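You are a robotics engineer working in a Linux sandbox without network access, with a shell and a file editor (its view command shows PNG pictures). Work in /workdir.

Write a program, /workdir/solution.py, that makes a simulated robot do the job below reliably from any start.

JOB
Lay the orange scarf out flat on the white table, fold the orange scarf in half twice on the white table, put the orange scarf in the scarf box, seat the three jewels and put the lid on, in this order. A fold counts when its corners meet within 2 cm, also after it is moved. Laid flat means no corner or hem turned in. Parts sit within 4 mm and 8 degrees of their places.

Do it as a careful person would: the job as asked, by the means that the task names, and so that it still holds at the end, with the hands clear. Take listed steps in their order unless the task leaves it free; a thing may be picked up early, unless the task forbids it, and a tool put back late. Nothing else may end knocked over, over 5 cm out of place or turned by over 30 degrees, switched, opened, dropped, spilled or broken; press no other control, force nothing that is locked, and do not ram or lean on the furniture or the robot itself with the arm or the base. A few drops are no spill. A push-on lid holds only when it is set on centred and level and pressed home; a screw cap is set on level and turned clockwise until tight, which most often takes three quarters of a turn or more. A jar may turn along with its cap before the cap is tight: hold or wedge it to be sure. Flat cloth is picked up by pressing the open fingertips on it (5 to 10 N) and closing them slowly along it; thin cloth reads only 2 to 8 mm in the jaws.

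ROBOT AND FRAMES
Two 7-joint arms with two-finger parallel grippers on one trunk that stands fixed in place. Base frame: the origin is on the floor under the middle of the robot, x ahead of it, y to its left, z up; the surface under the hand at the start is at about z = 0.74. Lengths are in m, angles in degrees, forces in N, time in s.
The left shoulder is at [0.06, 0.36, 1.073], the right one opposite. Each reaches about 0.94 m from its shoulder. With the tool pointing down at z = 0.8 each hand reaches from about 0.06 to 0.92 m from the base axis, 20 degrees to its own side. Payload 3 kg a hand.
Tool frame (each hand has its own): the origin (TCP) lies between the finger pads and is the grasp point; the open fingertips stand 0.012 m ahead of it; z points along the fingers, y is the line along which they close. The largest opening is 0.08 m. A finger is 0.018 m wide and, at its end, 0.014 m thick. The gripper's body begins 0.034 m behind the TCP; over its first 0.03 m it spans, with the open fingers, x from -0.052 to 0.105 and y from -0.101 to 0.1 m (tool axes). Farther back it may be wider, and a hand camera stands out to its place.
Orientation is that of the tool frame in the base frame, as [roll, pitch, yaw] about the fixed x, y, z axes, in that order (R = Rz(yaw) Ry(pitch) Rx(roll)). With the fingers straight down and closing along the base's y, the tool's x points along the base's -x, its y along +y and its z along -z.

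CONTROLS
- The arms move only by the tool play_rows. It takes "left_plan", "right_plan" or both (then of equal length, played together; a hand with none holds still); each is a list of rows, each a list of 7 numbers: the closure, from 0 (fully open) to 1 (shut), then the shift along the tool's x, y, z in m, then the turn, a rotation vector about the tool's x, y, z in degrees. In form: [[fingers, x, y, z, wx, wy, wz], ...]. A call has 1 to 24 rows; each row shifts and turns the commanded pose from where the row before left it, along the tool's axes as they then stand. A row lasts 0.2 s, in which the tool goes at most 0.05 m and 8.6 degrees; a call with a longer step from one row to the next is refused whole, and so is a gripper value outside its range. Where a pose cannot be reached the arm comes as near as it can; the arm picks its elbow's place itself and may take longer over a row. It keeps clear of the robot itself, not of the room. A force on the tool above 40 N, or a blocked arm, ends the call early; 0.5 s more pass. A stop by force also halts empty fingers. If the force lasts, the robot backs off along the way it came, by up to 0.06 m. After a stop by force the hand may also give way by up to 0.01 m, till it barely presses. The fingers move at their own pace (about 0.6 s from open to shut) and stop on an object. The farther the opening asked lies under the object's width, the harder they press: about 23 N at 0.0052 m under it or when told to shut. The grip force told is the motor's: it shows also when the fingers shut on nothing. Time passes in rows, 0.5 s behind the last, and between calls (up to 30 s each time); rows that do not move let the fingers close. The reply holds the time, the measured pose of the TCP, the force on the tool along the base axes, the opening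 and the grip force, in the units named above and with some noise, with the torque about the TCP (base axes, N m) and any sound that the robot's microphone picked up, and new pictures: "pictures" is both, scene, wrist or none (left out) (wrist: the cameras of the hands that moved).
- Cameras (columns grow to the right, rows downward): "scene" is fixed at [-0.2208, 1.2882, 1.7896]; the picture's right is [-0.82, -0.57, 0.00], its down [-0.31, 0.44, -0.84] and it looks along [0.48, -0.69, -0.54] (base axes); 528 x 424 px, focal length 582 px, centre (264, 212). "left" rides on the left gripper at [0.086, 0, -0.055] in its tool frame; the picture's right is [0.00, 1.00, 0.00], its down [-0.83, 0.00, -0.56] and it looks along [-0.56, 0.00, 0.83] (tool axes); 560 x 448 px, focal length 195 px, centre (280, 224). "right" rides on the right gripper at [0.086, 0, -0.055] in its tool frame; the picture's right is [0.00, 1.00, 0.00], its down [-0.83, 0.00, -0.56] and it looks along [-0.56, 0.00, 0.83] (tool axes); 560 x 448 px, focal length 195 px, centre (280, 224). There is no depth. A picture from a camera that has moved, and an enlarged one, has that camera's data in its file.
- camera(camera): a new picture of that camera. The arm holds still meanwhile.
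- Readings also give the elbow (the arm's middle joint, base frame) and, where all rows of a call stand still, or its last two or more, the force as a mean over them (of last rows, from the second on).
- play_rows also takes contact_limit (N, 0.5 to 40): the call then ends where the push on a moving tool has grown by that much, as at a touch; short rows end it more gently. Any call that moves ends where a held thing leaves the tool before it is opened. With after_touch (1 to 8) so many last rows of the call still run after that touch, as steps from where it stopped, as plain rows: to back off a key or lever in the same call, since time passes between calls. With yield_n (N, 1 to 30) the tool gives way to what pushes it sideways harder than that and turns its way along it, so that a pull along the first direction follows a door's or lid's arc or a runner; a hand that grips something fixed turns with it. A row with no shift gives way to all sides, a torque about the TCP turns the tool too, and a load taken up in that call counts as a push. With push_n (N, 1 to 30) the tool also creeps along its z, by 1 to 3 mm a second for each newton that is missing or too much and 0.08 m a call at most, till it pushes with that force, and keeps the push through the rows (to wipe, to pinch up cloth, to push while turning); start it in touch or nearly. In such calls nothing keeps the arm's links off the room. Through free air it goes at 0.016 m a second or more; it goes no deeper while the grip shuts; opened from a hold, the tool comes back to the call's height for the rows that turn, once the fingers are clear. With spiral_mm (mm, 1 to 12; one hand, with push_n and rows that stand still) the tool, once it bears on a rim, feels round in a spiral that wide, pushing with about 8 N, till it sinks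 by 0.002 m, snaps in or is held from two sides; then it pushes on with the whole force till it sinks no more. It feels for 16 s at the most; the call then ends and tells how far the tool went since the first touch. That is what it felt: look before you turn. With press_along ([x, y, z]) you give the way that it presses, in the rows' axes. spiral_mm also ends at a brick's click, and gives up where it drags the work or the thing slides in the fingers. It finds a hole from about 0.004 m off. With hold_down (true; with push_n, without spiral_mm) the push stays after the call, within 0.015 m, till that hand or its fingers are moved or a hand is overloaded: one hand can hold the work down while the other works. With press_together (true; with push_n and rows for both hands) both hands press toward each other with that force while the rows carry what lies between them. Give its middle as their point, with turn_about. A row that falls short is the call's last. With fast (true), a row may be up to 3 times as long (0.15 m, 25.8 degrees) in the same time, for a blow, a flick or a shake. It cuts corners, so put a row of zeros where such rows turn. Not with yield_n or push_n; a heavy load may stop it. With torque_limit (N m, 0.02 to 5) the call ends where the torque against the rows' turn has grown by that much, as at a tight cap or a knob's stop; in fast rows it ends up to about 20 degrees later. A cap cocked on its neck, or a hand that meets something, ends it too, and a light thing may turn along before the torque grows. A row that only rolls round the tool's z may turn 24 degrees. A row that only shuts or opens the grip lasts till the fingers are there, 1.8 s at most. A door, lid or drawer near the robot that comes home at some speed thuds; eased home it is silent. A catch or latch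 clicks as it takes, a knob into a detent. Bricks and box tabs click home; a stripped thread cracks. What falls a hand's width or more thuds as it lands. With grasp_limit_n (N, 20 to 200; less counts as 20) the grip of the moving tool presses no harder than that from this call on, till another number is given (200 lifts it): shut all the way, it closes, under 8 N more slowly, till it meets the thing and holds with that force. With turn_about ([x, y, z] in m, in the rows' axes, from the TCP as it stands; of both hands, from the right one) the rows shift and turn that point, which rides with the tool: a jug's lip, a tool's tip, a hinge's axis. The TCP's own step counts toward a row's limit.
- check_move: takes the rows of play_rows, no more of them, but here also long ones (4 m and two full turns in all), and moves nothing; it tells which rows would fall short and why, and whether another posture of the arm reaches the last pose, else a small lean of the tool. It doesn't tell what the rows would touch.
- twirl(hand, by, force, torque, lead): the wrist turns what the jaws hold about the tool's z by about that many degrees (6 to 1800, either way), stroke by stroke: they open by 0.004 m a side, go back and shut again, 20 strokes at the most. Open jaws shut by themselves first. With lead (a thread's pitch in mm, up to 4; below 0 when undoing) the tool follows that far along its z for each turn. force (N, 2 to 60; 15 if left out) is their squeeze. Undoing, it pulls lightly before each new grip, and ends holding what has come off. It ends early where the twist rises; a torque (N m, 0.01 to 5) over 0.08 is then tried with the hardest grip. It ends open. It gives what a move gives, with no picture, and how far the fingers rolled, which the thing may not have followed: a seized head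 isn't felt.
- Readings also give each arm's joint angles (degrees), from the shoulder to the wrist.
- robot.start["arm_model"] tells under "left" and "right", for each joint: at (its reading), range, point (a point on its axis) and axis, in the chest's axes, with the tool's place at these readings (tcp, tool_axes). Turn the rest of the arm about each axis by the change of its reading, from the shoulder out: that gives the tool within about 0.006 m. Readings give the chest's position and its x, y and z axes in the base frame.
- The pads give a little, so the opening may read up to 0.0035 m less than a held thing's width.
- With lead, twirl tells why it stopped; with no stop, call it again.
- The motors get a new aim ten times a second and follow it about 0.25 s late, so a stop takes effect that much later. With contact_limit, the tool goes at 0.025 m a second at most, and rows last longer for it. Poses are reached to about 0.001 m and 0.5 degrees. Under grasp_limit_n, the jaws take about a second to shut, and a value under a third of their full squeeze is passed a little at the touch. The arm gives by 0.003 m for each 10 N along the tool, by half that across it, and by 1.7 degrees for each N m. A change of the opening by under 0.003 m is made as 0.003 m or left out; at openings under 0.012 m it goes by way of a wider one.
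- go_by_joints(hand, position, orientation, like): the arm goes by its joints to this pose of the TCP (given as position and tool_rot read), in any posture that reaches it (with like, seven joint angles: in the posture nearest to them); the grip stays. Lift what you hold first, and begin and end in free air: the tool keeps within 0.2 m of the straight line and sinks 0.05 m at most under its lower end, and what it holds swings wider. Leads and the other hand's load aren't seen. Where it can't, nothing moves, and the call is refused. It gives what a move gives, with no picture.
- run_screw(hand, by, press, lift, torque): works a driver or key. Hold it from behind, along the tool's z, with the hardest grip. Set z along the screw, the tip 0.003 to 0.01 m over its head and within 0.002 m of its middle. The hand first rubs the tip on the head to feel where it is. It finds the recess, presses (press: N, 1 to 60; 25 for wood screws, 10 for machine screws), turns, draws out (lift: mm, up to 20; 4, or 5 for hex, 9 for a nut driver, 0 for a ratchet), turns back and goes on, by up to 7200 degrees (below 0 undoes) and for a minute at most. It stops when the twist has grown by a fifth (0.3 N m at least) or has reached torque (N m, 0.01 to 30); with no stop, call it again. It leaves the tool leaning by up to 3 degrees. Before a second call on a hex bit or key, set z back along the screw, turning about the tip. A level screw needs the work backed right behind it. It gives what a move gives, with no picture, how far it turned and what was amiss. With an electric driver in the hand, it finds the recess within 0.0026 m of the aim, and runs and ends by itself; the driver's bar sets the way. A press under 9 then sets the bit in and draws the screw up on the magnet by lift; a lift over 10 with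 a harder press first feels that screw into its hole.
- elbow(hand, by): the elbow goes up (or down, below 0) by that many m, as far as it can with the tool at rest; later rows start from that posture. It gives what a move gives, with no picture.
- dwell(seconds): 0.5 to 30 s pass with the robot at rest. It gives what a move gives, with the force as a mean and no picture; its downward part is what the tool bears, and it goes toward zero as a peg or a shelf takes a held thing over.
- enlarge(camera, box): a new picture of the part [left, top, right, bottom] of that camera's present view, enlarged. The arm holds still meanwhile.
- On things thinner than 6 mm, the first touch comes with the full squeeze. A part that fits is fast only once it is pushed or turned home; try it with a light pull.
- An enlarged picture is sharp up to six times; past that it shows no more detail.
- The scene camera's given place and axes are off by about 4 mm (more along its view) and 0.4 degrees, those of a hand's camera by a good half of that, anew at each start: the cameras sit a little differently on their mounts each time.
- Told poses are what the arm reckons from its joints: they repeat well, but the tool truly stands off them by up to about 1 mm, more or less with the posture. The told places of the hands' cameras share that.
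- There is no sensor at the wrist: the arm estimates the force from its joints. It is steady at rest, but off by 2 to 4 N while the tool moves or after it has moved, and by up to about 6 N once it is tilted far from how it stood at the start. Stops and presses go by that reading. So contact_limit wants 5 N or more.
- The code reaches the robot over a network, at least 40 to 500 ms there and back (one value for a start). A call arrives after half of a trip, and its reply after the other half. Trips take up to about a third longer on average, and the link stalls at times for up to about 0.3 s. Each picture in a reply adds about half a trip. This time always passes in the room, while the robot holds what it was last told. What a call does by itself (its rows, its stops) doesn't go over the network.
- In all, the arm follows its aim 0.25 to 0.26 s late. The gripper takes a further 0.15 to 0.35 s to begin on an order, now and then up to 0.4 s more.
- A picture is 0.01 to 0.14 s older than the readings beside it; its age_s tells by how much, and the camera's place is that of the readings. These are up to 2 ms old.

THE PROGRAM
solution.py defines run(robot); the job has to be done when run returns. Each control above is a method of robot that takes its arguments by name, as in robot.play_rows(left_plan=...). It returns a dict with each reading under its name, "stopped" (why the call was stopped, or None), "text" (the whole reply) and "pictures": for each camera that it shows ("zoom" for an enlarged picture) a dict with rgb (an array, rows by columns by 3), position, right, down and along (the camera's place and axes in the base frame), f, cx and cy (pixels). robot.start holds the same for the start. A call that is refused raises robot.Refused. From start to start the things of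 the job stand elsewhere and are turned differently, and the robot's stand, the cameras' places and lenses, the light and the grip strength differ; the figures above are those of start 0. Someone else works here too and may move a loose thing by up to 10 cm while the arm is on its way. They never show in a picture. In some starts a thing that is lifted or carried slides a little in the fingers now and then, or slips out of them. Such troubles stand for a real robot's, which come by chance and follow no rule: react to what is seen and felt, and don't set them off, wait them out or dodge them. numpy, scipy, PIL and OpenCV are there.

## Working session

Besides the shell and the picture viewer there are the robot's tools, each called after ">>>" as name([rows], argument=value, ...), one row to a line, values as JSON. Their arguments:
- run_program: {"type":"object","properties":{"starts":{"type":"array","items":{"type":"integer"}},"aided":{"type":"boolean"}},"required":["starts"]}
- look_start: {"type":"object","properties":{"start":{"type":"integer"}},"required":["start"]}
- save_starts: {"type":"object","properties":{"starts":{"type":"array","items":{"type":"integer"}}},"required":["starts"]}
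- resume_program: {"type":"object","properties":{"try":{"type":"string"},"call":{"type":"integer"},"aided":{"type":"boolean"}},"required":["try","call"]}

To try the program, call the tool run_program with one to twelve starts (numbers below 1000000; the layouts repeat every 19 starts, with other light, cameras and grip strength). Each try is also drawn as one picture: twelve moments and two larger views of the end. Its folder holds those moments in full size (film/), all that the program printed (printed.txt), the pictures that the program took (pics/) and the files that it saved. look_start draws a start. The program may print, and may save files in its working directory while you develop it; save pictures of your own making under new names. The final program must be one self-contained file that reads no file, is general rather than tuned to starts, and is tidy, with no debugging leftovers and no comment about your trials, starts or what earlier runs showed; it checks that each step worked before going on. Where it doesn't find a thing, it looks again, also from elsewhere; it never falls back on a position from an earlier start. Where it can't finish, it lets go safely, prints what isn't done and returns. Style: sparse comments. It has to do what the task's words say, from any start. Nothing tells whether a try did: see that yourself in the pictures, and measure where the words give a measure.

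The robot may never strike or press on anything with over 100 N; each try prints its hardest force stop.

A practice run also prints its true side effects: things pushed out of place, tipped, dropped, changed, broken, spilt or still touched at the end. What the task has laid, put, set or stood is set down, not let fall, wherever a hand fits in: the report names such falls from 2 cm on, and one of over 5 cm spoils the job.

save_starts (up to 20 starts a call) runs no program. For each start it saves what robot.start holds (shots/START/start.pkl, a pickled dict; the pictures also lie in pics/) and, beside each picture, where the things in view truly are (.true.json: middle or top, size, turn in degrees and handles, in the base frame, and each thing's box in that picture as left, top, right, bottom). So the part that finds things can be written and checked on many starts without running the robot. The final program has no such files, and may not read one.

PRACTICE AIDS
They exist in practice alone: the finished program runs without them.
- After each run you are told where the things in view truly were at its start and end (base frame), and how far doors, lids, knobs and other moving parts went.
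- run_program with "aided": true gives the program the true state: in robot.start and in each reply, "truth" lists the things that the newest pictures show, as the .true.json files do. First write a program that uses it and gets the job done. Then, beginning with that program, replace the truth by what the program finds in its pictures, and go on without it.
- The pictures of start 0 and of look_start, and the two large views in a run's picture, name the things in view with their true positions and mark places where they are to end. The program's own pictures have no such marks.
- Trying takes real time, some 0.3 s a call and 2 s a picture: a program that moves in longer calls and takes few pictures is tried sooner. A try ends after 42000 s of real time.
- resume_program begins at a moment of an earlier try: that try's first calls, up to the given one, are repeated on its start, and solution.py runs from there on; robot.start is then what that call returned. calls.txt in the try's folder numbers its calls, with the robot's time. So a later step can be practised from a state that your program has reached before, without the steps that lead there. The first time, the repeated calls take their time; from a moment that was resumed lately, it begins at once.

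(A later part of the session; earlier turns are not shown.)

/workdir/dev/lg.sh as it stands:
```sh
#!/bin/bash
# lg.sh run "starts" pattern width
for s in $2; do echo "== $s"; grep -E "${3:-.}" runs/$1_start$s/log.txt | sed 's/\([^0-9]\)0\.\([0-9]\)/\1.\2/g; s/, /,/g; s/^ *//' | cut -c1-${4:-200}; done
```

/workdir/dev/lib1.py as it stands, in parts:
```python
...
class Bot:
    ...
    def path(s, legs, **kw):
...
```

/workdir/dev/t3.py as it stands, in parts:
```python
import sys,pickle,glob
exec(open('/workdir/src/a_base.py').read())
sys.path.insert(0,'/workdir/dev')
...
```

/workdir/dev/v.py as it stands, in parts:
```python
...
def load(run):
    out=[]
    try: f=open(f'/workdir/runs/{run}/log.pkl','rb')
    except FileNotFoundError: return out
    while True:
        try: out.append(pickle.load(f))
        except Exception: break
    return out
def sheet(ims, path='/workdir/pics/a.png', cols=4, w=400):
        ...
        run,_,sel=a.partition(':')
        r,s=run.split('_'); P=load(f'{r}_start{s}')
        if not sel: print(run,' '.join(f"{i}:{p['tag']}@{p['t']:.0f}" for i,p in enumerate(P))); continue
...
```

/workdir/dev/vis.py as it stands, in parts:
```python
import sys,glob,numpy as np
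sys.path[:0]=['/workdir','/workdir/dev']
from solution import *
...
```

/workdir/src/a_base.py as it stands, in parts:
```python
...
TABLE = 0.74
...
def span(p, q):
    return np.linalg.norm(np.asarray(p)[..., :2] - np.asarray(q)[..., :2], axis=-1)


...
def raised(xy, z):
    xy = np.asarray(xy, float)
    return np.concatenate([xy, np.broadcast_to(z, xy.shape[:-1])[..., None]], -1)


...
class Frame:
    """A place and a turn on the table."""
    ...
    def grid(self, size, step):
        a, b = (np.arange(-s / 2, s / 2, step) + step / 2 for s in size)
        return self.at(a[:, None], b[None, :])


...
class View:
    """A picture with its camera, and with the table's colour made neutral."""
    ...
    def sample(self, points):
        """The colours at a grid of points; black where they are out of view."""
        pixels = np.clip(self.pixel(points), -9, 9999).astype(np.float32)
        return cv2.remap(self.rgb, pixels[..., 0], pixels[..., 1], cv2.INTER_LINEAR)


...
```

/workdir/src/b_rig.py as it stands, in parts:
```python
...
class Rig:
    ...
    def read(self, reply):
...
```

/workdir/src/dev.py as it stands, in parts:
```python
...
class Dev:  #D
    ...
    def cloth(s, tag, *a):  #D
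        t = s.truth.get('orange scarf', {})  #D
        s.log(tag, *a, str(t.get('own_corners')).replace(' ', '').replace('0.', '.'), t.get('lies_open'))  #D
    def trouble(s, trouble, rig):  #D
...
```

```bash
cd /workdir && python3 dev/v.py 015_19 015_21 015_23 | cut -c1-700; for s in 20 21; do grep -B1 TROUBLE runs/015_start$s/log.txt | grep -v "^--" | cut -c1-330 | head -0; grep -E "TEXT|TROUBLE" runs/015_start$s/log.txt | sed 's/\([^0-9]\)0\.\([0-9]\)/\1.\2/g; s/, /,/g; s/^ *//; s/\[.run.*play.\]//' | cut -c1-250 | head -12; done
```

```text
015_19 0:survey@2 1:survey@2 2:survey@5 3:measure@14 4:measure@17 5:measure@20 6:measure@27 7:measure@30 8:measure@33 9:close_look@37 10:close_look@60 11:outline@80 12:pinch@90 13:survey@101 14:survey@103 15:measure@107 16:outline@138 17:pinch@147 18:survey@172 19:survey@172 20:survey@175 21:outline@177 22:pinch@186 23:outline@201 24:pinch@210 25:outline@228 26:pinch@241 27:outline@248 28:pinch@256 29:outline@281 30:pinch@296 31:outline@318 32:pinch@336 33:outline@358 34:pinch@373 35:outline@397 36:pinch@413 37:outline@434 38:pinch@445 39:outline@466 40:survey@472 41:survey@472 42:survey@476 43:outline@479 44:pinch@496
015_21 0:survey@3 1:survey@3 2:survey@6 3:measure@16 4:measure@19 5:measure@22 6:measure@29 7:measure@33 8:measure@36 9:close_look@40 10:survey@52 11:survey@52 12:survey@56 13:close_look@62 14:outline@87 15:pinch@97 16:survey@106 17:survey@109 18:measure@113 19:outline@143 20:pinch@157 21:outline@176 22:pinch@191 23:outline@216 24:pinch@233 25:outline@255 26:pinch@269 27:survey@299 28:survey@299 29:survey@302 30:outline@305 31:pinch@314 32:survey@339 33:survey@339 34:survey@342 35:survey@353 36:survey@353 37:survey@357 38:survey@368 39:survey@368 40:survey@372 41:survey@381 42:survey@381 43:survey@385 44:survey@395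 45:survey@395 46:survey@398 47:survey@407 48:survey@407 49:survey@411 50:surv
015_23 0:survey@2 1:survey@2 2:survey@6 3:measure@14 4:measure@17 5:measure@20 6:measure@28 7:measure@32 8:measure@35 9:close_look@39 10:outline@62 11:pinch@77 12:survey@86 13:survey@89 14:close_look@94 15:outline@126 16:pinch@136 17:outline@157 18:survey@181 19:survey@181 20:survey@185 21:outline@189 22:pinch@201 23:outline@217 24:pinch@227 25:outline@247 26:survey@272 27:survey@272 28:survey@275 29:outline@278 30:pinch@295 31:survey@305 32:survey@308 33:outline@328 34:pinch@337 35:survey@363 36:survey@363 37:survey@367 38:outline@370 39:pinch@380 40:outline@396
134|15    TEXT ['right hand out of reach,approached as far as the arm can: row 7 (row 7: the arm would meet the other arm; short by .02 m and 7.0 degrees)','stopped in row 7 (left hand): the arm was blocked (arm near the other arm); the commanded pos
134|15 TROUBLE stopped in row 7 (left hand): the arm was blocked (arm near the other arm); the commanded pose is now the measured one  {'left': [.752,.18,.861,-50.101,-.1,.3],'right': [.498,-.003,.939,-38.399,-.3,-.2]} {'left': .002,'right': .0551}
206|26    TEXT ['right hand out of reach,approached as far as the arm can: row 8 (row 8: the arm would meet the other arm; short by .023 m and 8.0 degrees)']
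206|26 TROUBLE a hand did not reach its pose  {'left': [.75,.181,.86,-50.002,-.3,.3],'right': [.497,.028,.897,-57.001,-.3,.1]} {'left': .002,'right': .0479}
246|31    TEXT ['stopped in row 7 (left hand): the force on the tool passed its limit at 40 N (the readings are from after the stop); the commanded pose is now the measured one']
278|36    TEXT ['left hand out of reach,approached as far as the arm can: row 12 (row 12: joint 3,7 at its end (1 is at the shoulder); short by .013 m and 1.0 degrees)']
278|36 TROUBLE a hand did not reach its pose  {'left': [.629,.1,.97,-229.2,.0,-.6],'right': [.361,-.598,1.048,.1,.1,-.1]} {'left': .0027,'right': .0782}
349|46    TEXT ['right hand out of reach,approached as far as the arm can: row 6 (row 6: the arm would meet the other arm; short by .009 m and 2.0 degrees)']
349|46 TROUBLE a hand did not reach its pose  {'left': [.751,.182,.862,-50.0,-.1,-.1],'right': [.5,.029,.868,-42.202,-.4,.3]} {'left': .0034,'right': .0442}
351|47    TEXT ['right hand out of reach,approached as far as the arm can: row 1 (row 1: the arm would meet the other arm; short by .024 m and .0 degrees)']
352|47    TEXT ['right hand out of reach,approached as far as the arm can: row 1 (row 1: the arm would meet the other arm; short by .024 m and .0 degrees)']
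354|47    TEXT ['right hand out of reach,approached as far as the arm can: row 1 (row 1: the arm would meet the other arm; short by .024 m and .0 degrees)']
45|2 TROUBLE the ring was missed ['run','fold_and_pack','clear_with_left','move','take_jewel','grip'] {'left': [.54,-.116,.765,-59.601,.3,-.2],'right': [.36,-.599,1.05,-.1,.3,.0]} {'left': .0,'right': .08}
94|4    TEXT ['stopped in row 7 (left hand): the force on the tool passed its limit at 40 N (the readings are from after the stop); the commanded pose is now the measured one']
266|32    TEXT ['stopped in row 8 (left hand): the held thing left the tool; the commanded pose is now the measured one']
278|34    TEXT ['left hand out of reach,approached as far as the arm can: row 15 (row 15: the arm would meet the other arm; short by .011 m and .0 degrees)']
278|34 TROUBLE a hand did not reach its pose  {'left': [.313,-.129,1.11,-230.001,-.2,.3],'right': [.36,-.6,1.049,-.1,.0,.2]} {'left': .0017,'right': .08}
325|40    TEXT ['left hand out of reach,approached as far as the arm can: row 11 (row 11: joint 1 at its end (1 is at the shoulder); short by .012 m and .0 degrees)']
325|40 TROUBLE a hand did not reach its pose  {'left': [.313,-.144,1.073,-49.901,.4,-.2],'right': [.361,-.6,1.049,-.1,-.1,-.1]} {'left': .0027,'right': .08}
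328|41    TEXT ['left hand out of reach,approached as far as the arm can: row 5 (row 5: joint 1 at its end (1 is at the shoulder); short by .021 m and 1.0 degrees)']
330|41    TEXT ['left hand out of reach,approached as far as the arm can: row 2 (row 2: joint 1 at its end (1 is at the shoulder); short by .029 m and .0 degrees)']
332|41    TEXT ['left hand out of reach,approached as far as the arm can: row 2 (row 2: joint 1 at its end (1 is at the shoulder); short by .036 m and .0 degrees)']
346|42    TEXT ['left hand out of reach,approached as far as the arm can: row 3 (row 3: joint 1 at its end (1 is at the shoulder); short by .022 m and .0 degrees)']
346|42 TROUBLE a hand did not reach its pose  {'left': [.498,-.08,1.191,.2,.1,.0],'right': [.362,-.598,1.05,.1,-.1,.2]} {'left': .0796,'right': .08}
```

```bash
cd /workdir && python3 dev/v.py cols=4 w=450 015_19:16,23,25,29,31,33 015_21:19,21,23,25 015_23:17,25
```

```text
(no output)
```

View /workdir/pics/a.png

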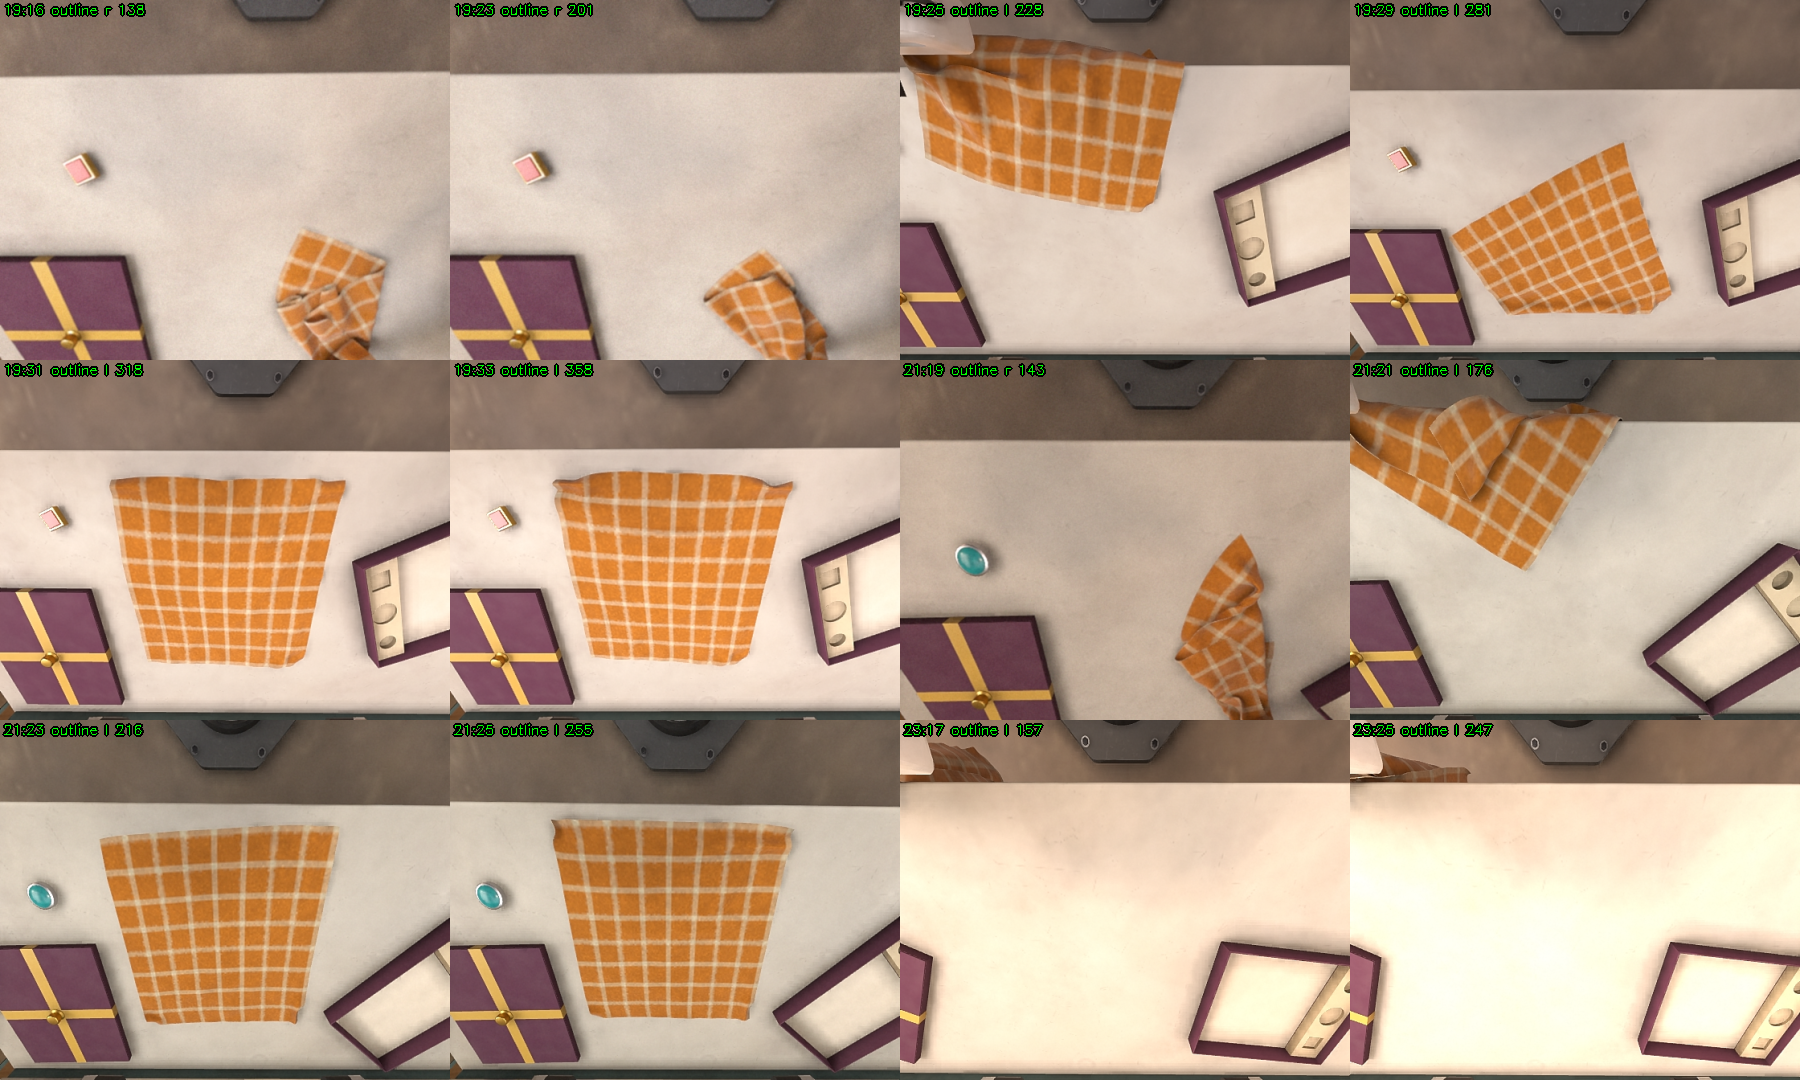

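```bash
cd /workdir && dev/lg.sh 015 "24 26 28 29 31 34 35 36" "watch|trail |taut|apex |pinched \{|TROUBLE|hem |layer|CRASH" 400 | sed -E "s/ \[\[.*\]\] / /; s/\['run','fold_and_pack',('lay_flat',)?('open_out',)?/[/; s/\] \{'left': \[.*/]/; s/'//g; s/\|[0-9]+//" | cut -c1-105 | awk '/^==/{printf "\n%s ", $0; next} {printf "| %s ", $0}' | sed 's/\.\([0-9][0-9][0-9]\)[0-9]\([^}]\)/.\1\2/g' | cut -c1-1250
```

```text
== 24 | 80 watch [.165,.28] .030 -12.840 [.014,.048,.097,.040] [1,1,0,0] .21 | 89 pinched {left: .0022} .21 | 139 trail [.552,-.047] 29.604 .243 .37 | 148 pinched {right: .0} .37 | 148 TROUBLE the trailing corner was not pinched [take_trailing_corner] | 182 watch [.158,.223] .025 -19.29 [.013,.036,.075,.028] [1,0,0,1] .2 | 192 pinched {left: .0022} .19 | 206 trail [.474,.093] 10.684 .251 .35 | 215 pinched {right: .0077} .34 | 222 taut .308 .448 {left: .002,right: .0022} | 233 TROUBLE the scarf is not where it was [take_apex,outline] | 261 watch [.155,.214] .024 23.085 [.058,.040,.017,.026] [0,0,1,0] .19 | 276 pinched {left: .0022} .18 | 290 trail [.570,-.022] 29.454 .310 .33 | 294 TROUBLE a hand did not reach its pose [take_trailing_corner,pinch,play] | 324 watch [.178,.198] .028 -23.035 [.015,.017,.047,.031] [1,0,0,0] .22 | 334 pinched {left: .0025} .22 | 347 trail [.592,-.054] 34.855 .312 .35 | 351 TROUBLE a hand did not reach its pose [take_trailing_corner,pinch,play] | 383 watch [.178,.219] .028 34.307 [.051,.063,.015,.030] [0,1,1,0] .21 | 399 pinched {left: .0037} .2 | 414 trail [.662,-.013] 65.137 .285 .25 | 417 TROUBLE a hand did not reach its pose [take_trailing_corner,pinch,play] | 444 watch [.15,.214] .024 12.528 [.025,.
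== 26 | 84 watch [.131,.293] .026 -29.596 [.010,.035,.044,.051] [1,1,0,0] .2 | 97 pinched {left: .0021} .2 | 143 trail [.595,-.006] 33.041 .283 .29 | 153 pinched {right: .0016} .28 | 162 taut .217 .426 {left: .003,right: .0016} | 175 TROUBLE the scarf is not where it was [take_apex,outline] | 206 watch [.168,.179] .021 -24.519 [.038,.039,.052,.005] [0,0,0,1] .17 | 215 pinched {left: .0022} .18 | 244 trail [.479,.045] 7.894 .280 .34 | 247 TROUBLE a hand did not reach its pose [take_trailing_corner,pinch,play] | 279 watch [.173,.193] .024 -17.771 [.020,.012,.045,.035] [0,1,0,0] .19 | 288 pinched {left: .0029} .18 | 302 trail [.562,.010] 14.106 .285 .33 | 304 TROUBLE a hand did not reach its pose [take_trailing_corner,pinch,play] | 334 watch [.144,.225] .024 8.746 [.064,.017,.013,.036] [0,0,1,0] .19 | 345 pinched {left: .003} .18 | 374 trail [.594,-.008] 51.427 .275 .27 | 375 TROUBLE a hand did not reach its pose [take_trailing_corner,pinch,play] | 403 watch [.162,.223] .024 -1.041 [.059,.009,.047,.052] [0,1,0,0] .19 | 420 pinched {left: .0026} .18 | 433 TROUBLE a hand did not reach its pose [take_trailing_corner,haul,play] | 459 watch [.137,.238] .021 -28.024 [.042,.060,.040,.010] [0,0,1,1] .18 | 468 pinched {left: .0021} .2 
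== 28 | 46 TROUBLE stopped in row 4 (left hand): the held thing left the tool; the commanded pose is now the meas | 84 watch [.156,.272] .028 -16.090 [.055,.036,.055,.059] [0,0,0,0] .19 | 94 pinched {left: .0021} .2 | 145 trail [.474,.051] 19.002 .241 .32 | 159 pinched {right: .0017} .31 | 168 taut .290 .479 {left: .002,right: .0017} | 178 TROUBLE the scarf is not where it was [take_apex,outline] | 207 watch [.118,.240] .019 -7.594 [.018,.022,.059,.034] [1,0,1,0] .15 | 218 pinched {left: .0021} .15 | 233 trail [.526,.037] 37.281 .246 .28 | 236 TROUBLE a hand did not reach its pose [take_trailing_corner,pinch,play] | 267 watch [.145,.246] .024 2.526 [.036,.020,.057,.069] [0,0,0,0] .19 | 279 pinched {left: .0021} .18 | 293 trail [.589,.095] 35.751 .295 .2 | 296 TROUBLE a hand did not reach its pose [take_trailing_corner,pinch,play] | 325 watch [.159,.188] .021 45.0 [.042,.048,.008,.041] [1,0,1,0] .16 | 335 pinched {left: .0021} .15 | 349 trail [.703,.033] 85.708 .285 .22 | 352 TROUBLE a hand did not reach its pose [take_trailing_corner,pinch,play] | 381 watch [.138,.198] .020 32.905 [.045,.006,.040,.035] [0,1,0,1] .15 | 391 pinched {left: .0023} .14 | 405 trail [.480,.177] -9.916 .242 .32 | 407 TROUBLE a hand did not reach its pose 
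== 29 | 62 watch [.147,.287] .029 -20.854 [.025,.043,.060,.019] [1,1,0,0] .21 | 74 pinched {left: .0027} .2 | 89 trail [.491,.000] 25.33 .285 .29 | 99 pinched {right: .0012} .28 | 107 taut .291 .463 {left: .003,right: .0016} | 119 TROUBLE the scarf is not where it was [take_apex,outline] | 153 watch [.118,.260] .023 21.956 [.055,.030,.006,.021] [0,0,1,0] .18 | 165 pinched {left: .0027} .17 | 180 trail [.610,.001] 53.160 .271 .22 | 183 TROUBLE a hand did not reach its pose [take_trailing_corner,pinch,play] | 217 watch [.198,.166] .022 -43.472 [.017,.051,.054,.039] [0,0,1,0] .18 | 230 pinched {left: .002} .18 | 246 trail [.471,-.009] 29.072 .281 .32 | 255 pinched {right: .002} .32 | 263 taut .312 .452 {left: .002,right: .002} | 275 TROUBLE the scarf is not where it was [take_apex,outline] | 307 watch [.135,.224] .022 -5.710 [.033,.037,.053,.018] [0,0,0,1] .18 | 318 pinched {left: .0023} .17 | 332 trail [.486,.049] 40.899 .281 .31 | 335 TROUBLE a hand did not reach its pose [take_trailing_corner,pinch,play] | 370 watch [.133,.196] .018 23.002 [.067,.030,.013,.027] [0,0,0,0] .15 | 382 pinched {left: .0035} .14 | 398 trail [.652,.119] 27.593 .291 .14 | 399 TROUBLE a hand did not reach its pose [take_trailing_corner,pinch,play] 
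== 31 | 92 TROUBLE stopped in row 7 (left hand): the held thing left the tool; the commanded pose is now the meas | 104 watch [.131,.294] .026 -28.935 [.01,.035,.044,.052] [1,1,0,0] .2 | 118 pinched {left: .0019} .2 | 170 trail [.540,-.099] 32.659 .278 .29 | 179 pinched {right: .0015} .29 | 187 taut .218 .419 {left: .002,right: .0015} | 201 TROUBLE the scarf is not where it was [take_apex,outline] | 234 watch [.164,.198] .023 -2.185 [.040,.009,.061,.030] [0,1,0,0] .18 | 255 pinched {left: .0025} .17 | 271 trail [.534,-.044] 28.757 .362 .25 | 274 TROUBLE a hand did not reach its pose [take_trailing_corner,pinch,play] | 300 watch [.311,.147] .036 23.604 [.021,.039,.047,.041] [0,0,0,0] .28 | 312 pinched {left: .0031} .26 | 326 trail [.525,-.149] 41.602 .287 .4 | 337 pinched {right: .0019} .38 | 344 taut .258 .427 {left: .003,right: .0019} | 355 TROUBLE the scarf is not where it was [take_apex,outline] | 387 watch [.166,.248] .032 -4.214 [.038,.034,.034,.027] [0,0,0,0] .25 | 400 pinched {left: .0031} .24 | 416 trail [.530,.029] -23.256 .314 .27 | 418 TROUBLE a hand did not reach its pose [take_trailing_corner,pinch,play] 
== 34 | 74 TROUBLE the ring was missed [clear_with_left,move,take_jewel,grip] | 113 watch [.131,.293] .025 -28.739 [.009,.032,.044,.053] [1,1,0,0] .2 | 127 pinched {left: .002} .2 | 172 TROUBLE a hand did not reach its pose [take_trailing_corner,haul,play] | 202 watch [.162,.175] .021 -2.385 [.050,.022,.012,.044] [0,1,0,0] .16 | 219 pinched {left: .0027} .16 | 230 TROUBLE a hand did not reach its pose [take_trailing_corner,haul,play] | 261 watch [.149,.235] .025 -28.610 [.052,.013,.047,.046] [0,1,0,0] .2 | 279 pinched {left: .0024} .18 | 292 TROUBLE a hand did not reach its pose [take_trailing_corner,haul,play] | 324 watch [.141,.211] .021 5.314 [.038,.023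,.052,.010] [0,0,0,1] .17 | 341 pinched {left: .0031} .17 | 356 trail [.545,-.042] 32.723 .257 .3 | 359 TROUBLE a hand did not reach its pose [take_trailing_corner,pinch,play] | 394 watch [.131,.267] .023 .0 [.039,.030,.034,.041] [1,0,1,0] .18 | 409 pinched {left: .0024} .18 | 424 trail [.501,-.064] 38.395 .264 .31 | 426 TROUBLE a hand did not reach its pose [take_trailing_corner,pinch,play] | 461 watch [.156,.246] .026 13.717 [.072,.039,.009,.031] [0,0,0,0] .2 | 472 pinched {left: .0024} .21 
== 35 | 91 watch [.165,.280] .028 -17.818 [.052,.061,.048,.021] [1,1,0,0] .21 | 101 pinched {left: .0027} .21 | 150 trail [.614,-.044] 4.954 .284 .21 | 154 TROUBLE a hand did not reach its pose [take_trailing_corner,pinch,play] | 193 watch [.152,.217] .022 -9.782 [.021,.036,.030,.060] [1,0,0,1] .17 | 207 pinched {left: .0027} .17 | 223 trail [.628,-.082] 9.886 .281 .24 | 233 pinched {right: .002} .24 | 242 taut .203 .397 {left: .002,right: .002} | 253 apex [.650,-.085] 40.011 .314 177.950 .268 (8,0,.028) .54 | 262 pinched {left: .002} .52 | 266 taut .28 .292 {left: .002,right: .002} | 284 watch [.363,.352] .121 1.854 [.006,.010,.029,.023] [1,0,1,0] .96 | 298 pinched {left: .002} .92 | 315 trail [.514,-.145] 30.987 .301 .41 | 324 pinched {right: .002} .41 | 331 taut .332 .478 {left: .002,right: .002} | 341 TROUBLE the scarf is not where it was [take_apex,outline] | 372 watch [.229,.240] .041 23.369 [.044,.045,.058,.061] [1,1,0,0] .32 | 386 pinched {left: .0025} .3 | 415 trail [.715,-.103] 71.497 .352 .21 | 419 TROUBLE stopped in row 7 (left hand): the force on the tool passed its limit at 51 N (the readings ar | 464 watch [.194,.183] .023 -16.144 [.044,.080,.024,.014] [0,0,0,0] .17 
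== 36 | 88 watch [.139,.275] .025 -38.198 [.048,.060,.042,.011] [0,0,0,0] .2 | 99 pinched {left: .002} .19 | 125 TROUBLE stopped in row 3 (right hand): the held thing left the tool; the commanded pose is now the me | 169 trail [.525,-.083] 14.668 .230 .3 | 179 pinched {right: .0012} .31 | 188 taut .272 .475 {left: .002,right: .0018} | 199 TROUBLE the scarf is not where it was [take_apex,outline] | 231 watch [.209,.172] .029 -38.840 [.010,.049,.040,.017] [1,0,0,0] .22 | 248 pinched {left: .0046} .21 | 262 trail [.643,-.061] 28.187 .258 .22 | 266 TROUBLE a hand did not reach its pose [take_trailing_corner,pinch,play] | 300 watch [.147,.190] .022 -4.969 [.041,.011,.026,.017] [0,1,0,1] .17 | 312 pinched {left: .0022} .15 | 326 TROUBLE a hand did not reach its pose [take_trailing_corner,haul,play] | 364 watch [.167,.249] .029 -19.798 [.012,.030,.085,.028] [0,0,0,0] .22 | 374 pinched {left: .0018} .22 | 388 trail [.517,-.176] 32.064 .278 .37 | 397 pinched {right: .002} .37 | 404 taut .329 .475 {left: .002,right: .002} | 415 TROUBLE the scarf is not where it was [take_apex,outline] | 444 watch [.199,.217] .032 26.565 [.034,.040,.045,.052] [1,0,0,0] .24 | 454 pinched {left: .0026} .23 
```

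```bash
cd /workdir && cat > dev/top.py <<'EOF'
# top.py run:idx ... -> rectified top views (dev)
import sys, numpy as np
sys.path[:0]=['/workdir/dev']; from v import load, sheet
exec(open('/workdir/src/a_base.py').read())
ims=[];kw={'cols':4,'w':450}; half=0.24
for a in sys.argv[1:]:
    if '=' in a:
        k,v=a.split('=')
        if k=='half': half=float(v)
        else: kw[k]=int(v)
        continue
    run,_,sel=a.partition(':'); r,s=run.split('_'); P=load(f'{r}_start{s}')
    for x in sel.split(','):
      for i in ([int(x)] if x.lstrip('-').isdigit() else [i for i,p in enumerate(P) if p['tag']==x]):
        p=P[i]; v=View(p['pic'],p['white'],p['mount']); t=p['truth']['orange scarf']
        c=np.array(t['centre'][:2]); g=Frame(c).grid((half*1.6*1.05,half*2*1.05),half/450)[::-1,::-1]
        im=v.sample(raised(g,TABLE+.002)).copy()
        for q in t['own_corners']:
            ij=np.unravel_index(np.argmin(span(g,q)),g.shape[:2]); cv2.circle(im,(int(ij[1]),int(ij[0])),5,(0,0,255) if q[2]<.747 else (0,255,255),2)
        ims.append((im,f"{s}:{i} {p['tag']} {p['t']:.0f} open {t['lies_open']}"))
sheet(ims,**kw)
EOF
python3 dev/v.py 015_35 | tr ' ' '\n' | grep outline | tr '\n' ' '; python3 dev/top.py cols=3 w=620 015_19:29,31,35 015_21:23,25 015_35:28; grep -h "watch" runs/015_start{21,35}/log.txt | awk '$0~/\.12/' | cut -c1-250
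```

```text
14:outline@91 19:outline@150 26:outline@193 28:outline@223 30:outline@253 32:outline@284 34:outline@315 36:outline@341 40:outline@372 44:outline@415 48:outline@464    87|3 watch [0.1565, 0.2784] 0.0297 -1.1344 [0.0532, 0.0477, 0.0574, 0.0368] [1, 0, 0, 0] [[.536,.191,.741],[.618,.127,.741],[.529,.06,.761],[.563,.158,.783]] 0.2
  216|26 watch [0.3649, 0.3539] 0.1229 1.1146 [0.0094, 0.015, 0.0104, 0.0144] [1, 1, 1, 1] [[.395,.15,.741],[.745,.149,.742],[.747,-.182,.742],[.413,-.199,.741]] 0.98
  255|31 watch [0.356, 0.3569] 0.1229 -1.0051 [0.0121, 0.0085, 0.0081, 0.0138] [0, 1, 1, 0] [[.398,.16,.741],[.738,.154,.744],[.732,-.192,.741],[.39,-.186,.752]] 0.96
  284|39 watch [0.3632, 0.3526] 0.1215 1.8543 [0.0065, 0.0108, 0.0298, 0.0237] [1, 0, 1, 0] [[.467,-.272,.741],[.796,-.242,.74],[.79,.046,.741],[.454,.077,.741]] 0.96
```

```bash
cd /workdir && python3 dev/top.py cols=3 w=620 015_19:29,31,35 015_21:23,25 015_35:32
```

```text
(no output)
```

View /workdir/pics/a.png

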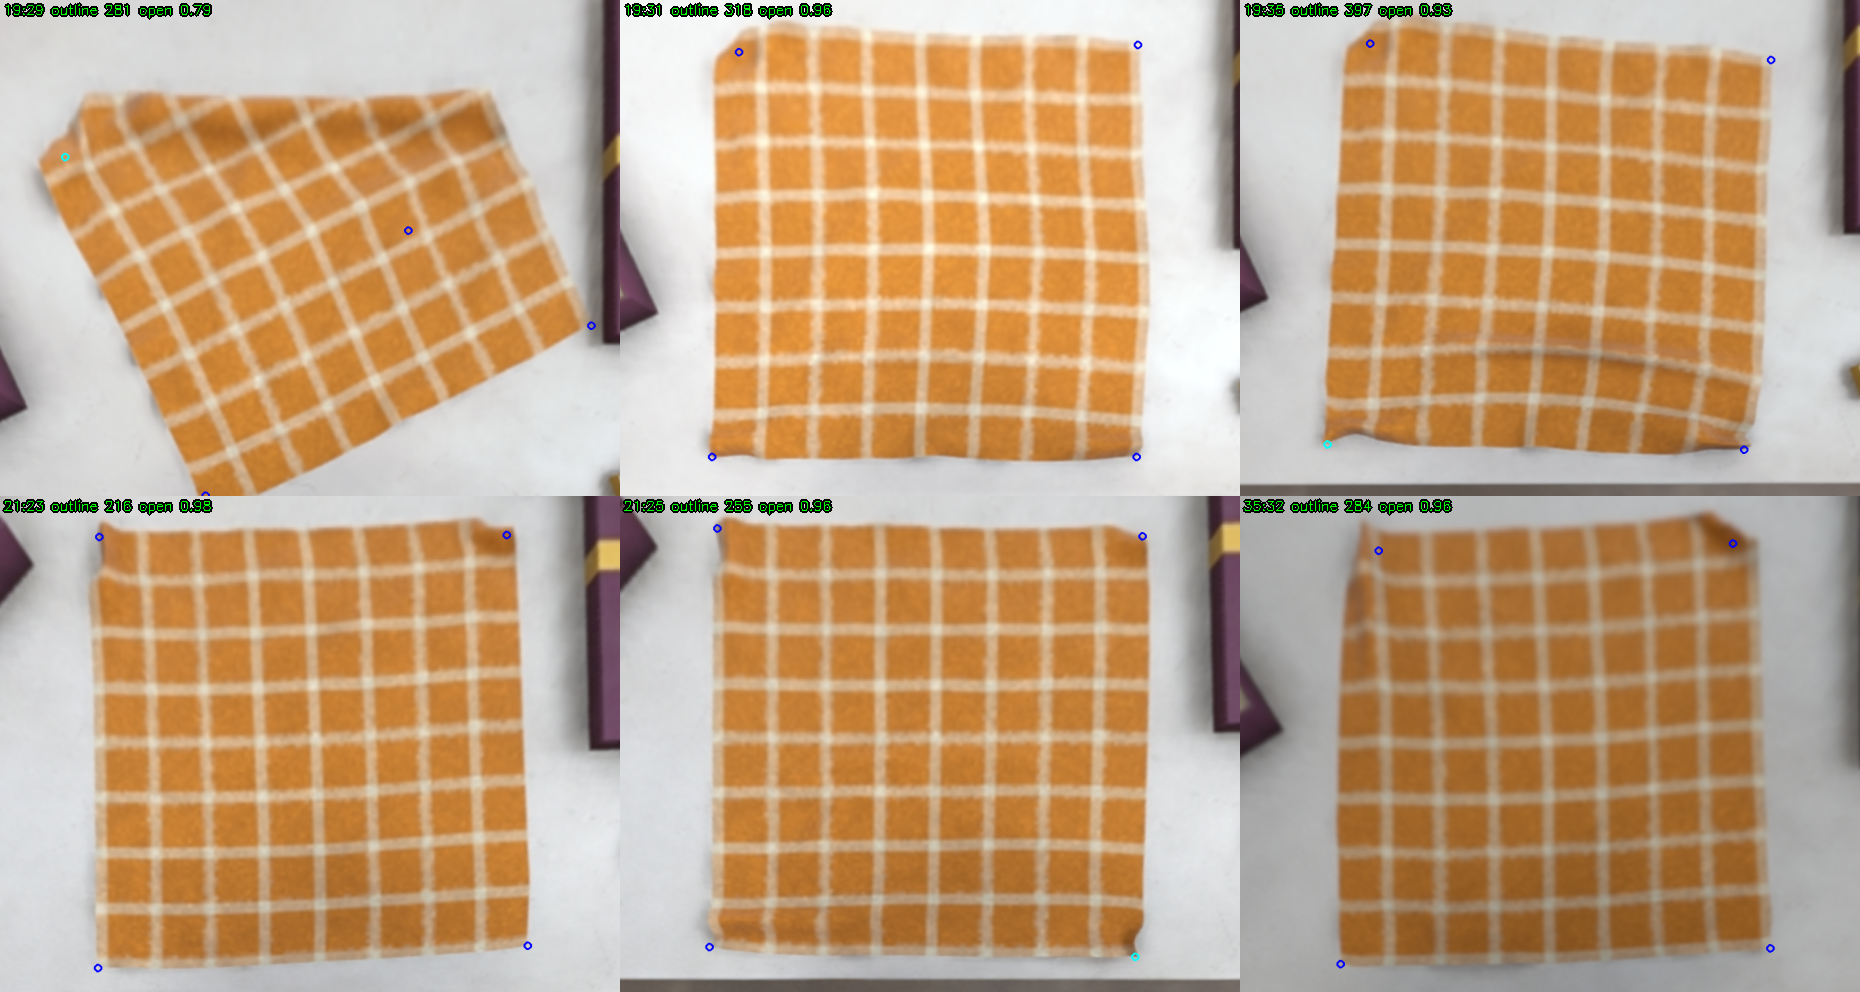

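```bash
cd /workdir && ls -d runs/0{09,10,11,12}* | tr '\n' ' '; for d in runs/01[012]*; do echo; echo $d $(ls $d/pics | wc -l) $(ls $d | tr '\n' ' ' | cut -c1-100); done | head -30; for d in runs/01[012]*; do grep -iE "fold|flat|open" $d/printed.txt | head -4 | cut -c1-220; done | head -30
```

```text
runs/009_start10 runs/010_start10 runs/011_start10 runs/012_start0 runs/012_start1 runs/012_start12 runs/012_start13 runs/012_start16 runs/012_start18 runs/012_start3 runs/012_start4 runs/012_start5 runs/012_start6 runs/012_start7 runs/012_start9 
runs/010_start10 34 calls.txt film film.png log.pkl log.txt pics printed.txt solution.py

runs/011_start10 34 calls.txt film film.png log.pkl log.txt pics printed.txt solution.py

runs/012_start0 26 calls.txt film film.png log.pkl log.txt pics printed.txt solution.py

runs/012_start1 26 calls.txt film film.png log.pkl log.txt pics printed.txt solution.py

runs/012_start12 26 calls.txt film film.png log.pkl log.txt pics printed.txt solution.py

runs/012_start13 26 calls.txt film film.png log.pkl log.txt pics printed.txt solution.py

runs/012_start16 26 calls.txt film film.png log.pkl log.txt pics printed.txt solution.py

runs/012_start18 26 calls.txt film film.png log.pkl log.txt pics printed.txt solution.py

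runs/012_start3 26 calls.txt film film.png log.pkl log.txt pics printed.txt solution.py

runs/012_start4 26 calls.txt film film.png log.pkl log.txt pics printed.txt solution.py

runs/012_start5 26 calls.txt film film.png log.pkl log.txt pics printed.txt solution.py

runs/012_start6 26 calls.txt film film.png log.pkl log.txt pics printed.txt solution.py

runs/012_start7 26 calls.txt film film.png log.pkl log.txt pics printed.txt solution.py

runs/012_start9 26 calls.txt film film.png log.pkl log.txt pics printed.txt solution.py
```

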